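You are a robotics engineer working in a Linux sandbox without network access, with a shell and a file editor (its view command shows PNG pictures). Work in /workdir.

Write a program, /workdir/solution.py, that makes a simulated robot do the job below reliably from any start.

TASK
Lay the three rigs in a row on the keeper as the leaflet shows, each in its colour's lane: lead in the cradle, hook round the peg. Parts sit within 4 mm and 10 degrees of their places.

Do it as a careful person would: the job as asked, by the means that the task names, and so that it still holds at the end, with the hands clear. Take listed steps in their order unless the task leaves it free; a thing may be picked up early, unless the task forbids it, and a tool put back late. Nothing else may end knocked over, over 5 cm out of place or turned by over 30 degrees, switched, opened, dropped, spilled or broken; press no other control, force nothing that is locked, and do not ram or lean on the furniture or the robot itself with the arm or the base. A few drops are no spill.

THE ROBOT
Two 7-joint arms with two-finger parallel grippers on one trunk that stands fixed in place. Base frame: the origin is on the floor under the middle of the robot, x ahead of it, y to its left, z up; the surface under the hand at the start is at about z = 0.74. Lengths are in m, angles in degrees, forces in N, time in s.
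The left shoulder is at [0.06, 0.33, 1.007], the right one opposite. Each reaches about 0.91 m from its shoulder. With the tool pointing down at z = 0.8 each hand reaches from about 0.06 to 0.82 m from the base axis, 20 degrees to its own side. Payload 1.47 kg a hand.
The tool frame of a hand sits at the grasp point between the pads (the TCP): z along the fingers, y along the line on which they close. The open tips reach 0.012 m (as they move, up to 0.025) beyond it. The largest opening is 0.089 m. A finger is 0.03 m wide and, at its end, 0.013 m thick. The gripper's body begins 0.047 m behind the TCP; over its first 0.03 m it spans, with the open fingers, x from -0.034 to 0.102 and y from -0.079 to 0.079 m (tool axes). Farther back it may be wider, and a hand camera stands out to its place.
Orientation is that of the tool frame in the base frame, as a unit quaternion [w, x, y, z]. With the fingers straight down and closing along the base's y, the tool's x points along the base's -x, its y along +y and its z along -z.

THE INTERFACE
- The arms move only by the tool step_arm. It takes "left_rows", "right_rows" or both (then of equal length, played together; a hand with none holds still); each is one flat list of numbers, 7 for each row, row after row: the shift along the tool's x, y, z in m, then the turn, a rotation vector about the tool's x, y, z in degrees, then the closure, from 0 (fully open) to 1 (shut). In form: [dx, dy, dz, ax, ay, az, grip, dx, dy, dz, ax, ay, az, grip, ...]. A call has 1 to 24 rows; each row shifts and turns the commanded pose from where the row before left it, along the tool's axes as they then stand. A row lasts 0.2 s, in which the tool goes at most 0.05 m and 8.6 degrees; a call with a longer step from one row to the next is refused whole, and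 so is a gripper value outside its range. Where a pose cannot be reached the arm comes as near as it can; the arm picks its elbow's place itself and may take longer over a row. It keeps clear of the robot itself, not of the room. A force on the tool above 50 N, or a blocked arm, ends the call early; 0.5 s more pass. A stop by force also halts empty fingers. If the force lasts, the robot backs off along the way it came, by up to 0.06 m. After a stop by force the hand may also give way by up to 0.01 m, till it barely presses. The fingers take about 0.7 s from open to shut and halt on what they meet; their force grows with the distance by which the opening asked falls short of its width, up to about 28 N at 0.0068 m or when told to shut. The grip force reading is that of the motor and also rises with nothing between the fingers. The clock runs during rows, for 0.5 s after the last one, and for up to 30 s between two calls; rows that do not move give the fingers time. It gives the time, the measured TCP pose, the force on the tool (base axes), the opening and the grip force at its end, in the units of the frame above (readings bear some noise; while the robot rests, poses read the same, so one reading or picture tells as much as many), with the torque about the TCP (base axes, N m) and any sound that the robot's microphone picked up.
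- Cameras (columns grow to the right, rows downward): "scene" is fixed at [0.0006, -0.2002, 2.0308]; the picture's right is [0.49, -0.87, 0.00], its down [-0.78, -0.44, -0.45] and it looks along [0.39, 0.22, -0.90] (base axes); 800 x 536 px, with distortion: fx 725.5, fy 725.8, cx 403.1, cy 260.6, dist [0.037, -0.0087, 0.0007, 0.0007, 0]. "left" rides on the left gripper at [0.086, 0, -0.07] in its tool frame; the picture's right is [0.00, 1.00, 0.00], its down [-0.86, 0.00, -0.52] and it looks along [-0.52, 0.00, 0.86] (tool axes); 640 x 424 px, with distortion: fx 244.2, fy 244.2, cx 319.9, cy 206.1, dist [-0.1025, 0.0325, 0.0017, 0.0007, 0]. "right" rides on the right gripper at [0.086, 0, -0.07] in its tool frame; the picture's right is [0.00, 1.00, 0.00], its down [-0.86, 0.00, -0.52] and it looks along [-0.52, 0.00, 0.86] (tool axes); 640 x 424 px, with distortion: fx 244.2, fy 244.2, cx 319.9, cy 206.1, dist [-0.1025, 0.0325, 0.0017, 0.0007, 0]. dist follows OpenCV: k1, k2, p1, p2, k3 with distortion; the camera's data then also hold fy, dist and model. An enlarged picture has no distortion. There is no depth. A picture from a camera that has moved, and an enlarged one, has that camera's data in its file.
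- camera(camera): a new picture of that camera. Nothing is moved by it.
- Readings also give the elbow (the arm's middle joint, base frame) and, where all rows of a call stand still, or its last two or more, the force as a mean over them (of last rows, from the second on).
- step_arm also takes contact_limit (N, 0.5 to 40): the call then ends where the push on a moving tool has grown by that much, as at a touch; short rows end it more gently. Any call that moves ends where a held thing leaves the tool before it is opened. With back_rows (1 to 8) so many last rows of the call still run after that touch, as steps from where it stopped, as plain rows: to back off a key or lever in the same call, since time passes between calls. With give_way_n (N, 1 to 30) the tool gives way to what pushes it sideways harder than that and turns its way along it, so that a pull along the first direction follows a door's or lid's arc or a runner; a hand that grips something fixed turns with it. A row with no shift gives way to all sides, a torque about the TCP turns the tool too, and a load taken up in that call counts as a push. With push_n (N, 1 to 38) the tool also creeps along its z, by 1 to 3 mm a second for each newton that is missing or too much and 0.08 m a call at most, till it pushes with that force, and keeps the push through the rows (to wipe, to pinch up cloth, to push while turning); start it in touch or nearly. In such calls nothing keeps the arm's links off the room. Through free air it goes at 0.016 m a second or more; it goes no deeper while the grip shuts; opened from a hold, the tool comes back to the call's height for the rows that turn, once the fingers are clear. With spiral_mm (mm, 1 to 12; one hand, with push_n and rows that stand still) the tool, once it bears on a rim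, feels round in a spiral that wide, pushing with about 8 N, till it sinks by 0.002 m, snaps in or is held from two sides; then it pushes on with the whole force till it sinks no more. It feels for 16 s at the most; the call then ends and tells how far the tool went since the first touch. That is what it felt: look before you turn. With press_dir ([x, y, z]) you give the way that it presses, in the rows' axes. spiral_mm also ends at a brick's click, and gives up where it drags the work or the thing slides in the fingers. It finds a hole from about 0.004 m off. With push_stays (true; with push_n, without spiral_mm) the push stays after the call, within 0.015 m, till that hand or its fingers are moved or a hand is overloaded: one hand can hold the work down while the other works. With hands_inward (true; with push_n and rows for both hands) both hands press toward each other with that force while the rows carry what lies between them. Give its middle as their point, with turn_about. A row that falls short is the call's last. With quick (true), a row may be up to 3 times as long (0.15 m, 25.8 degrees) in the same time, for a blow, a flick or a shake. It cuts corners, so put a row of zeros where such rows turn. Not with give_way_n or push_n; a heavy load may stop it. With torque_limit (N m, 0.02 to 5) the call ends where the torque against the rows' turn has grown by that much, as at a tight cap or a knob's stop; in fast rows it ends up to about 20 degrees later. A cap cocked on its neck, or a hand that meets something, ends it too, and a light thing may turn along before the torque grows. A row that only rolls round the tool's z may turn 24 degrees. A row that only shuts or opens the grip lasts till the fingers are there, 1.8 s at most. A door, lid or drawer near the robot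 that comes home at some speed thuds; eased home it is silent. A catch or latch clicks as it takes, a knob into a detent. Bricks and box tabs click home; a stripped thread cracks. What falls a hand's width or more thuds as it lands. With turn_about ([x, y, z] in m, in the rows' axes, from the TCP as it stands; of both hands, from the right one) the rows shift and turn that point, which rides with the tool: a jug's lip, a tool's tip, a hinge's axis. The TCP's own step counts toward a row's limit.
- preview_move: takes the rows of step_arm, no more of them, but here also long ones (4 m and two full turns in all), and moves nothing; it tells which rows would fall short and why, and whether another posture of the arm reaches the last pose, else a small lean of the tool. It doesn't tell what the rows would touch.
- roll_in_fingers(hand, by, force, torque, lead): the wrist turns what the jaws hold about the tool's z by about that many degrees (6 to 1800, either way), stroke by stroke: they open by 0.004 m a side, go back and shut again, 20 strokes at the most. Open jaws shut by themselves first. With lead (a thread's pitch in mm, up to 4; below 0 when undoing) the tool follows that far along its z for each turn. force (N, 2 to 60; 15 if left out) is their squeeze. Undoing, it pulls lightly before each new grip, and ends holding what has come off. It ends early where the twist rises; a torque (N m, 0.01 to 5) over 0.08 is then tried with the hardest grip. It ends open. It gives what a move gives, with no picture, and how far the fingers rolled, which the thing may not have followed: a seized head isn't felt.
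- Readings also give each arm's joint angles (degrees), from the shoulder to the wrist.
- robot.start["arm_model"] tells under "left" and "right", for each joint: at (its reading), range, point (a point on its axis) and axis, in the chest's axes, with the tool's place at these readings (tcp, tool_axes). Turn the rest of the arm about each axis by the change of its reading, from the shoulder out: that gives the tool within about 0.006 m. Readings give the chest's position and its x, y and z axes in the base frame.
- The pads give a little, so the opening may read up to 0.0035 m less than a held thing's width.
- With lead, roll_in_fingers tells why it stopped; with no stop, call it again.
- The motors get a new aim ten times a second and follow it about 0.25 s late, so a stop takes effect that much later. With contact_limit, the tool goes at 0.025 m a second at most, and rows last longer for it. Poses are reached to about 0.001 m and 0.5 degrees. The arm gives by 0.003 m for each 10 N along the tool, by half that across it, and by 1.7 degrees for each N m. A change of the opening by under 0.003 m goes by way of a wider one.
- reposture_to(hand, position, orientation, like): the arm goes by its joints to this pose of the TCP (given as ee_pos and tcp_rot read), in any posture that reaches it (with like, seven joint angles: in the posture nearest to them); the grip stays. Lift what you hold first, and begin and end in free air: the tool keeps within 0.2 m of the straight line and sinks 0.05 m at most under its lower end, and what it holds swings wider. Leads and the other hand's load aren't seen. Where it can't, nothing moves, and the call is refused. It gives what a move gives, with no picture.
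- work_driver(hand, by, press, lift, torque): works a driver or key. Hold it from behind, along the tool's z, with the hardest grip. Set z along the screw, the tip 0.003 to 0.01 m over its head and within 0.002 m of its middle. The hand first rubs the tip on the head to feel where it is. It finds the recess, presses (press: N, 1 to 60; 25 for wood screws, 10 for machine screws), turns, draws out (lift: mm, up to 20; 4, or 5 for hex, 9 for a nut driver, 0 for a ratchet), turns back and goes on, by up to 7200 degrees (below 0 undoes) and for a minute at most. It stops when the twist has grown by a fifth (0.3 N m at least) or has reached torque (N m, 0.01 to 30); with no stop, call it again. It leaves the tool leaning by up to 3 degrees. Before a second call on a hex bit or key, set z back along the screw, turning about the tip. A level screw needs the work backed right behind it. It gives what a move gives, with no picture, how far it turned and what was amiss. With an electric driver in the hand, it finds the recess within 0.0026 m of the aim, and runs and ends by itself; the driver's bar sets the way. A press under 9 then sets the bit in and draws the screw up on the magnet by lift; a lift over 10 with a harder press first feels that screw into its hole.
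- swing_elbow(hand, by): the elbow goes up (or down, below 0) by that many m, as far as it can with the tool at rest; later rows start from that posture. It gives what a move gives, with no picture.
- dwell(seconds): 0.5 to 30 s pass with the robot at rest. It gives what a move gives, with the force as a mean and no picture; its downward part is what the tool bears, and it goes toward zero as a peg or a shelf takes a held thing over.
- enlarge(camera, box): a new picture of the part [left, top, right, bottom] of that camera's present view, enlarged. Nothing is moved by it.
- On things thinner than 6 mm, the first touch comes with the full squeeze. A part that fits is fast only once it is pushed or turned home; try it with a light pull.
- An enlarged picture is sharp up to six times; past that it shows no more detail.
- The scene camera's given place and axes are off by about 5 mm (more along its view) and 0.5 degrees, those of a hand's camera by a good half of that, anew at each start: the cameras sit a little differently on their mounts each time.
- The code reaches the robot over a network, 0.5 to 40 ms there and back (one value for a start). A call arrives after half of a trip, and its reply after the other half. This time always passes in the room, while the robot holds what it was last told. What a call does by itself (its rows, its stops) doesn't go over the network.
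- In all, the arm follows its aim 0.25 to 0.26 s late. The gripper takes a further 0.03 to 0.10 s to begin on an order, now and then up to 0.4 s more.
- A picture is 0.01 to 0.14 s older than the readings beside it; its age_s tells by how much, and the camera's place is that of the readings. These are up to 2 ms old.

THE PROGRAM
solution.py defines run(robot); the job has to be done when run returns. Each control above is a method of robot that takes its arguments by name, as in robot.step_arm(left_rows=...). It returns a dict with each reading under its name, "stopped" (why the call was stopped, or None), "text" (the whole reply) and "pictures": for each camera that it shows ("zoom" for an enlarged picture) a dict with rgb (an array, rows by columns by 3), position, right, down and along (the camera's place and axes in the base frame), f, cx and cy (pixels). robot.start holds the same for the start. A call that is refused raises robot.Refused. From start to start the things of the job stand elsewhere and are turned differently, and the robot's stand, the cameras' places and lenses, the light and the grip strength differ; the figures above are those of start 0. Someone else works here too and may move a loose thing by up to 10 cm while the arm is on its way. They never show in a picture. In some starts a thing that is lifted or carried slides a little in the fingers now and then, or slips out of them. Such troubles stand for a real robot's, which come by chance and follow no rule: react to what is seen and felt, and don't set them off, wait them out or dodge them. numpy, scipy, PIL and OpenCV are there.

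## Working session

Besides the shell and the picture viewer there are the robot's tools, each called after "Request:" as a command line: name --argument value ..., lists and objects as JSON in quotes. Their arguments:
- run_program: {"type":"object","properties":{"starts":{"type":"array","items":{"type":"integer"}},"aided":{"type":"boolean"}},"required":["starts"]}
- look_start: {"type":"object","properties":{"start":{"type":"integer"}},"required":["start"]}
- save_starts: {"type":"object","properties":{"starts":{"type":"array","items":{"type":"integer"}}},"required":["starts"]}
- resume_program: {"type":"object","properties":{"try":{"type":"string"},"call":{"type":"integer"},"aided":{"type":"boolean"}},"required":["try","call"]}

Start 0 reads:
clock: 0.0
left_ee_pos: [0.4178, 0.1992, 1.0191]
left_tcp_rot: [0.001, -0.001, 1.0, 0.0]
left_contact_force: [-0.2, 0.3, 0.6]
left_ft_torque: [0.01, 0.01, 0.01]
left_width: 0.0889
left_finger_force: 0.1
left_joint angles: [77.7, -30.0, -47.3, 126.3, -22.3, 76.0, -139.8]
left_elbow: [0.0725, 0.4501, 1.2774]
right_ee_pos: [0.3835, -0.079, 1.0568]
right_tcp_rot: [0.0, 0.0, 1.0, 0.0]
right_contact_force: [-0.4, -0.6, -0.2]
right_ft_torque: [0.0, 0.03, -0.02]
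right_width: 0.0888
right_finger_force: 0.1
right_joint angles: [42.9, -13.6, -4.5, 116.4, -1.1, 77.1, -141.3]
right_elbow: [0.0512, -0.3465, 1.3052]
chest position: [0.0001, -0.0, 1.007]
chest axes: [[1.0, 0.0004, 0.0], [-0.0004, 1.0, 0.0], [0.0, 0.0, 1.0]]
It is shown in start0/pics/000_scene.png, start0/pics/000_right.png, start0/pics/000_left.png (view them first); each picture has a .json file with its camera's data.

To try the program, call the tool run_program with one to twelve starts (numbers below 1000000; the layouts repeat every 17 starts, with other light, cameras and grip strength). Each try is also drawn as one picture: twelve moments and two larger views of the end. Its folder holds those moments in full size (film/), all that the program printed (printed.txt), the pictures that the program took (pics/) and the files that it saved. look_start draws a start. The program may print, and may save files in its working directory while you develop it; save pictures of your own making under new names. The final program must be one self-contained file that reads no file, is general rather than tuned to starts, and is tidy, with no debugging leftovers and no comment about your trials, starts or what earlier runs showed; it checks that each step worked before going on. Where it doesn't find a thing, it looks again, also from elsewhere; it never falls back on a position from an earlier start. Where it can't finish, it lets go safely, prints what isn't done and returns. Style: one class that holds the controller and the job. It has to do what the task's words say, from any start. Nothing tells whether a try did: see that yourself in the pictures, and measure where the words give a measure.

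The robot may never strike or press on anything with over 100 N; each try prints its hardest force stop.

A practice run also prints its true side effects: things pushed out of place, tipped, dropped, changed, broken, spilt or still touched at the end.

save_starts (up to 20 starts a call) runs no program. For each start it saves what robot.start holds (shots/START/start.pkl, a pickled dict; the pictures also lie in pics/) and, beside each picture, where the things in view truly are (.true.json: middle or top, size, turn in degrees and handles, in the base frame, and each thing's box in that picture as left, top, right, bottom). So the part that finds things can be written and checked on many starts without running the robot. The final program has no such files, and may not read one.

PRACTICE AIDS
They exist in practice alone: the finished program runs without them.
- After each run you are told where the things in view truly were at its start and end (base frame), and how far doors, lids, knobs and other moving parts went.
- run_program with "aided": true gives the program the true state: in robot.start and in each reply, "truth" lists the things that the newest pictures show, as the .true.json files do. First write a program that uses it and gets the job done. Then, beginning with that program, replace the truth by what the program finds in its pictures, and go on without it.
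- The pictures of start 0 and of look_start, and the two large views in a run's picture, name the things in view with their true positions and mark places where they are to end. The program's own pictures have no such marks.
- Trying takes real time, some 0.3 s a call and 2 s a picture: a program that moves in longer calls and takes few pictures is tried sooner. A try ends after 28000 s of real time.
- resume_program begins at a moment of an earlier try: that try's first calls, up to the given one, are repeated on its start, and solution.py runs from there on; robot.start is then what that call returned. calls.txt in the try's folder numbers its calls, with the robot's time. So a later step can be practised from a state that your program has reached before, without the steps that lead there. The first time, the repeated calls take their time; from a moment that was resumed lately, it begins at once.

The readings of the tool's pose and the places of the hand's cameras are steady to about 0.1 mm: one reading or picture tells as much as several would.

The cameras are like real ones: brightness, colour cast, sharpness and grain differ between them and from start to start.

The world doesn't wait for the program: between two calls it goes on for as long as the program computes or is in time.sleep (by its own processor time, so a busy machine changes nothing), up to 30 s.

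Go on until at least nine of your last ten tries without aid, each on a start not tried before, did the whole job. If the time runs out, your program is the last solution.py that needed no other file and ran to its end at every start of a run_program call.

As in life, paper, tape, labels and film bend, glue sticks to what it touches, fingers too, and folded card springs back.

```bash
cd /workdir; ls -laR . | head -60; nproc; free -g; python3 -c "import cv2,scipy,numpy,sys;print(cv2.__version__,scipy.__version__,numpy.__version__,sys.version)"
```

```text
.:
total 16
drwxr-xr-x  4 agent agent 4096 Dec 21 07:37 .
drwxr-xr-x 22 root  root  4096 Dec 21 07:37 ..
drwxr-xr-x  2 agent agent 4096 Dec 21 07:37 pics
drwxr-xr-x  3 agent agent 4096 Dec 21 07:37 start0

./pics:
total 8
drwxr-xr-x 2 agent agent 4096 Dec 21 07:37 .
drwxr-xr-x 4 agent agent 4096 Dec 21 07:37 ..

./start0:
total 12
drwxr-xr-x 3 agent agent 4096 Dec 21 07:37 .
drwxr-xr-x 4 agent agent 4096 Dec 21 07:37 ..
drwxr-xr-x 2 agent agent 4096 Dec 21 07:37 pics

./start0/pics:
total 1140
drwxr-xr-x 2 agent agent   4096 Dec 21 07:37 .
drwxr-xr-x 3 agent agent   4096 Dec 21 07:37 ..
-rw-r--r-- 1 agent agent    273 Jan  1  1970 000_left.json
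-rw-r--r-- 1 agent agent 306400 Jan  1  1970 000_left.png
-rw-r--r-- 1 agent agent    272 Jan  1  1970 000_right.json
-rw-r--r-- 1 agent agent 328065 Jan  1  1970 000_right.png
-rw-r--r-- 1 agent agent    275 Jan  1  1970 000_scene.json
-rw-r--r-- 1 agent agent 507227 Jan  1  1970 000_scene.png
2
               total        used        free      shared  buff/cache   available
Mem:               3           0           3           0           0           3
Swap:              0           0           0
4.12.0 1.16.1 2.3.5 3.13.15 (main, Aug  5 2026, 12:25:43) [GCC 15.3.0]
```

View /workdir/start0/pics/000_scene.png

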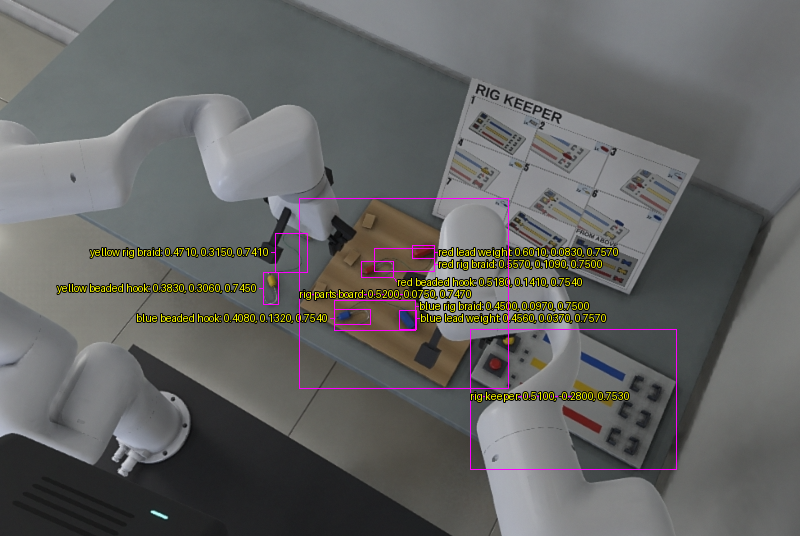

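View /workdir/start0/pics/000_right.png

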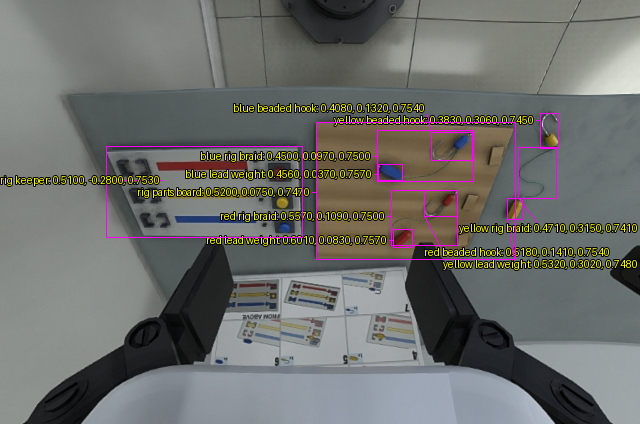

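View /workdir/start0/pics/000_left.png

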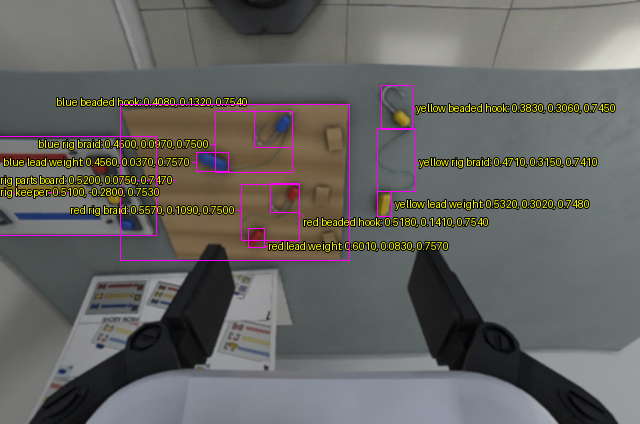

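Request:
save_starts --starts '[0,1,2,3,4,5,6,7,8,9,10,11,12,13,14,15,16]'

```text
shots/0: start.pkl, pics/000_scene.true.json, pics/000_right.true.json, pics/000_left.true.json
shots/1: start.pkl, pics/000_scene.true.json, pics/000_right.true.json, pics/000_left.true.json
shots/2: start.pkl, pics/000_scene.true.json, pics/000_right.true.json, pics/000_left.true.json
shots/3: start.pkl, pics/000_scene.true.json, pics/000_right.true.json, pics/000_left.true.json
shots/4: start.pkl, pics/000_scene.true.json, pics/000_right.true.json, pics/000_left.true.json
shots/5: start.pkl, pics/000_scene.true.json, pics/000_right.true.json, pics/000_left.true.json
shots/6: start.pkl, pics/000_scene.true.json, pics/000_right.true.json, pics/000_left.true.json
shots/7: start.pkl, pics/000_scene.true.json, pics/000_right.true.json, pics/000_left.true.json
shots/8: start.pkl, pics/000_scene.true.json, pics/000_right.true.json, pics/000_left.true.json
shots/9: start.pkl, pics/000_scene.true.json, pics/000_right.true.json, pics/000_left.true.json
shots/10: start.pkl, pics/000_scene.true.json, pics/000_right.true.json, pics/000_left.true.json
shots/11: start.pkl, pics/000_scene.true.json, pics/000_right.true.json, pics/000_left.true.json
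shots/12: start.pkl, pics/000_scene.true.json, pics/000_right.true.json, pics/000_left.true.json
shots/13: start.pkl, pics/000_scene.true.json, pics/000_right.true.json, pics/000_left.true.json
shots/14: start.pkl, pics/000_scene.true.json, pics/000_right.true.json, pics/000_left.true.json
shots/15: start.pkl, pics/000_scene.true.json, pics/000_right.true.json, pics/000_left.true.json
shots/16: start.pkl, pics/000_scene.true.json, pics/000_right.true.json, pics/000_left.true.json
```

```bash
cd /workdir; cat start0/pics/*.json; ls -R shots | head -40
```

```text
{"position": [0.3308, 0.1999, 1.0882], "right": [-0.0021, 1.0, -0.0003], "down": [0.8562, 0.002, 0.5166], "along": [0.5166, 0.0008, -0.8562], "f": 244.2, "cx": 319.9, "cy": 206.1, "fy": 244.2, "dist": [-0.1025, 0.0325, 0.0017, 0.0007, 0], "model": "radial", "age_s": 0.033}{"position": [0.2983, -0.0792, 1.1264], "right": [-0.0011, 1.0, -0.0], "down": [0.8568, 0.0009, 0.5158], "along": [0.5158, 0.0006, -0.8568], "f": 244.2, "cx": 319.9, "cy": 206.1, "fy": 244.2, "dist": [-0.1025, 0.0325, 0.0017, 0.0007, 0], "model": "radial", "age_s": 0.022}{"position": [0.0006, -0.2002, 2.0308], "right": [0.4919, -0.8706, 0.0], "down": [-0.7795, -0.4404, -0.4454], "along": [0.3878, 0.2191, -0.8953], "f": 725.5, "cx": 403.1, "cy": 260.6, "fy": 725.8, "dist": [0.037, -0.0087, 0.0007, 0.0007, 0], "model": "radial", "age_s": 0.05}shots:
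0
1
10
11
12
13
14
15
16
2
3
4
5
6
7
8
9

shots/0:
pics
start.pkl

shots/0/pics:
000_left.json
000_left.png
000_left.true.json
000_right.json
000_right.png
000_right.true.json
000_scene.json
000_scene.png
000_scene.true.json

shots/1:
pics
start.pkl

shots/1/pics:
000_left.json
```

```bash
cd /workdir; cat shots/0/pics/000_right.true.json; echo; python3 -c "
import pickle
s=pickle.load(open('shots/0/start.pkl','rb'))
for k,v in s.items():
    if k=='pictures':
        for c,p in v.items(): print(c,{a:(b if a!='rgb' else b.shape) for a,b in p.items()})
    else: print(k,v)
"
```

```text
{"time_s": 0.0, "things": [{"name": "red beaded hook", "centre": [0.518, 0.141, 0.754], "size": [0.067, 0.033, 0.014], "yaw": 152.0, "tilt": 13, "foot_top_z": [0.743, 0.764], "box": [424, 190, 457, 216]}, {"name": "red lead weight", "centre": [0.601, 0.083, 0.757], "size": [0.045, 0.018, 0.016], "yaw": 146.0, "tilt": 0, "foot_top_z": [0.749, 0.765], "box": [393, 229, 412, 247]}, {"name": "yellow beaded hook", "centre": [0.383, 0.306, 0.745], "size": [0.067, 0.033, 0.014], "yaw": 51.0, "tilt": 13, "foot_top_z": [0.734, 0.755], "box": [540, 113, 558, 148]}, {"name": "yellow lead weight", "centre": [0.532, 0.302, 0.748], "size": [0.045, 0.018, 0.016], "yaw": 0.0, "tilt": 0, "foot_top_z": [0.74, 0.756], "box": [507, 198, 522, 219]}, {"name": "blue beaded hook", "centre": [0.408, 0.132, 0.754], "size": [0.067, 0.033, 0.014], "yaw": 141.0, "tilt": 13, "foot_top_z": [0.743, 0.764], "box": [431, 132, 472, 160]}, {"name": "blue lead weight", "centre": [0.456, 0.037, 0.757], "size": [0.045, 0.018, 0.016], "yaw": 64.0, "tilt": 0, "foot_top_z": [0.749, 0.765], "box": [378, 164, 402, 180]}, {"name": "blue rig braid", "centre": [0.45, 0.097, 0.75], "corners": [[0.388, 0.16, 0.756], [0.446, 0.016, 0.757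], [0.472, 0.039, 0.75], [0.432, 0.144, 0.75]], "top_z": 0.757, "box": [377, 130, 473, 181]}, {"name": "yellow rig braid", "centre": [0.471, 0.315, 0.741], "corners": [[0.411, 0.326, 0.747], [0.449, 0.285, 0.741], [0.509, 0.302, 0.748], [0.501, 0.348, 0.741]], "top_z": 0.748, "box": [518, 147, 556, 198]}, {"name": "red rig braid", "centre": [0.557, 0.109, 0.75], "corners": [[0.492, 0.165, 0.756], [0.58, 0.061, 0.75], [0.62, 0.07, 0.757], [0.492, 0.165, 0.756]], "top_z": 0.757, "box": [391, 190, 457, 245]}, {"name": "rig parts board", "centre": [0.52, 0.075, 0.747], "size": [0.32, 0.28, 0.015], "yaw": -90.0, "tilt": 0, "foot_top_z": [0.74, 0.755], "box": [316, 122, 515, 259]}, {"name": "rig keeper", "centre": [0.51, -0.28, 0.753], "size": [0.33, 0.18, 0.027], "yaw": -90.0, "tilt": 0, "foot_top_z": [0.74, 0.767], "box": [106, 146, 302, 237]}]}
stopped None
text clock: 0.0
left_ee_pos: [0.4178, 0.1992, 1.0191]
left_tcp_rot: [0.001, -0.001, 1.0, 0.0]
left_contact_force: [-0.2, 0.3, 0.6]
left_ft_torque: [0.01, 0.01, 0.01]
left_width: 0.0889
left_finger_force: 0.1
left_joint angles: [77.7, -30.0, -47.3, 126.3, -22.3, 76.0, -139.8]
left_elbow: [0.0725, 0.4501, 1.2774]
right_ee_pos: [0.3835, -0.079, 1.0568]
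right_tcp_rot: [0.0, 0.0, 1.0, 0.0]
right_contact_force: [-0.4, -0.6, -0.2]
right_ft_torque: [0.0, 0.03, -0.02]
right_width: 0.0888
right_finger_force: 0.1
right_joint angles: [42.9, -13.6, -4.5, 116.4, -1.1, 77.1, -141.3]
right_elbow: [0.0512, -0.3465, 1.3052]
chest position: [0.0001, -0.0, 1.007]
chest axes: [[1.0, 0.0004, 0.0], [-0.0004, 1.0, 0.0], [0.0, 0.0, 1.0]]
clock 0.0
left_ee_pos [0.4178, 0.1992, 1.0191]
left_tcp_rot [0.001, -0.001, 1.0, 0.0]
left_contact_force [-0.2, 0.3, 0.6]
left_ft_torque [0.01, 0.01, 0.01]
left_width 0.0889
left_finger_force 0.1
left_joint angles [77.7, -30.0, -47.3, 126.3, -22.3, 76.0, -139.8]
left_elbow [0.0725, 0.4501, 1.2774]
right_ee_pos [0.3835, -0.079, 1.0568]
right_tcp_rot [0.0, 0.0, 1.0, 0.0]
right_contact_force [-0.4, -0.6, -0.2]
right_ft_torque [0.0, 0.03, -0.02]
right_width 0.0888
right_finger_force 0.1
right_joint angles [42.9, -13.6, -4.5, 116.4, -1.1, 77.1, -141.3]
right_elbow [0.0512, -0.3465, 1.3052]
chest position [0.0001, -0.0, 1.007]
chest axes [[1.0, 0.0004, 0.0], [-0.0004, 1.0, 0.0], [0.0, 0.0, 1.0]]
scene {'position': array([ 6.0000e-04, -2.0020e-01,  2.0308e+00]), 'right': array([ 0.4919, -0.8706,  0.    ]), 'down': array([-0.7795, -0.4404, -0.4454]), 'along': array([ 0.3878,  0.2191, -0.8953]), 'f': 725.5, 'cx': 403.1, 'cy': 260.6, 'fy': 725.8, 'dist': array([ 0.037 , -0.0087,  0.0007,  0.0007,  0.    ]), 'model': 'radial', 'age_s': 0.05, 'rgb': (536, 800, 3)}
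right {'position': array([ 0.2983, -0.0792,  1.1264]), 'right': array([-0.0011,  1.    , -0.    ]), 'down': array([0.8568, 0.0009, 0.5158]), 'along': array([ 5.158e-01,  6.000e-04, -8.568e-01]), 'f': 244.2, 'cx': 319.9, 'cy': 206.1, 'fy': 244.2, 'dist': array([-0.1025,  0.0325,  0.0017,  0.0007,  0.    ]), 'model': 'radial', 'age_s': 0.022, 'rgb': (424, 640, 3)}
left {'position': array([0.3308, 0.1999, 1.0882]), 'right': array([-2.1e-03,  1.0e+00, -3.0e-04]), 'down': array([0.8562, 0.002 , 0.5166]), 'along': array([ 5.166e-01,  8.000e-04, -8.562e-01]), 'f': 244.2, 'cx': 319.9, 'cy': 206.1, 'fy': 244.2, 'dist': array([-0.1025,  0.0325,  0.0017,  0.0007,  0.    ]), 'model': 'radial', 'age_s': 0.033, 'rgb': (424, 640, 3)}
arm_model {'left': {'at': [77.72, -29.96, -47.33, 126.34, -22.27, 76.02, -139.81], 'range': [[-175.0, 175.0], [-116.0, 118.0], [-175.0, 175.0], [-3.0, 181.0], [-175.0, 175.0], [-95.0, 178.0], [-175.0, 175.0]], 'point': [[0.06, 0.33, 0.0], [0.06, 0.33, 0.0], [0.0289, 0.473, 0.2539], [0.0732, 0.451, 0.2716], [0.3595, 0.2481, 0.2588], [0.3595, 0.2481, 0.2588], [0.4177, 0.1991, 0.1618]], 'axis': [[0.0, 0.0, -1.0], [0.9771, 0.2127, 0.0], [0.1062, -0.4879, -0.8664], [0.5269, 0.7666, -0.3671], [-0.7422, 0.6254, 0.2408], [0.6445, 0.7646, 0.0008], [-0.0011, -0.0001, 1.0]], 'slides': [False, False, False, False, False, False, False], 'tcp': [0.4179, 0.1992, 0.012], 'tool_axes': [[-1.0, -0.0011, -0.0011], [-0.0011, 1.0, 0.0001], [0.0011, 0.0001, -1.0]]}, 'right': {'at': [42.92, -13.62, -4.52, 116.43, -1.09, 77.14, -141.26], 'range': [[-175.0, 175.0], [-116.0, 118.0], [-175.0, 175.0], [-3.0, 181.0], [-175.0, 175.0], [-95.0, 178.0], [-175.0, 175.0]], 'point': [[0.06, -0.33, 0.0], [0.06, -0.33, 0.0], [0.0095, -0.377, 0.2848], [0.0495, -0.3454, 0.2971], [0.3243, -0.1267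, 0.2965], [0.3243, -0.1267, 0.2965], [0.3835, -0.0791, 0.1995]], 'axis': [[0.0, 0.0, 1.0], [-0.681, 0.7323, 0.0], [-0.1725, -0.1604, 0.9719], [-0.6227, 0.7822, 0.0186], [0.7602, 0.6104, -0.2224], [-0.6261, 0.7797, 0.0], [0.0001, 0.0001, -1.0]], 'slides': [False, False, False, False, False, False, False], 'tcp': [0.3835, -0.0791, 0.0497], 'tool_axes': [[-1.0, -0.0004, -0.0001], [-0.0004, 1.0, 0.0001], [0.0001, 0.0001, -1.0]]}}
```

```bash
cd /workdir; python3 -c "
import cv2,numpy as np
ims=[cv2.resize(cv2.imread(f'shots/{i}/pics/000_scene.png'),(600,402),interpolation=cv2.INTER_AREA) for i in range(17)]
for i,im in enumerate(ims): cv2.putText(im,str(i),(5,25),0,0.9,(0,255,255),2)
ims.append(ims[0]*0)
cv2.imwrite('pics/m1.png',np.vstack([np.hstack(ims[r*3:r*3+3]) for r in range(3)]))
cv2.imwrite('pics/m2.png',np.vstack([np.hstack(ims[r*3:r*3+3]) for r in range(3,6)]))
"
```

```text
(no output)
```

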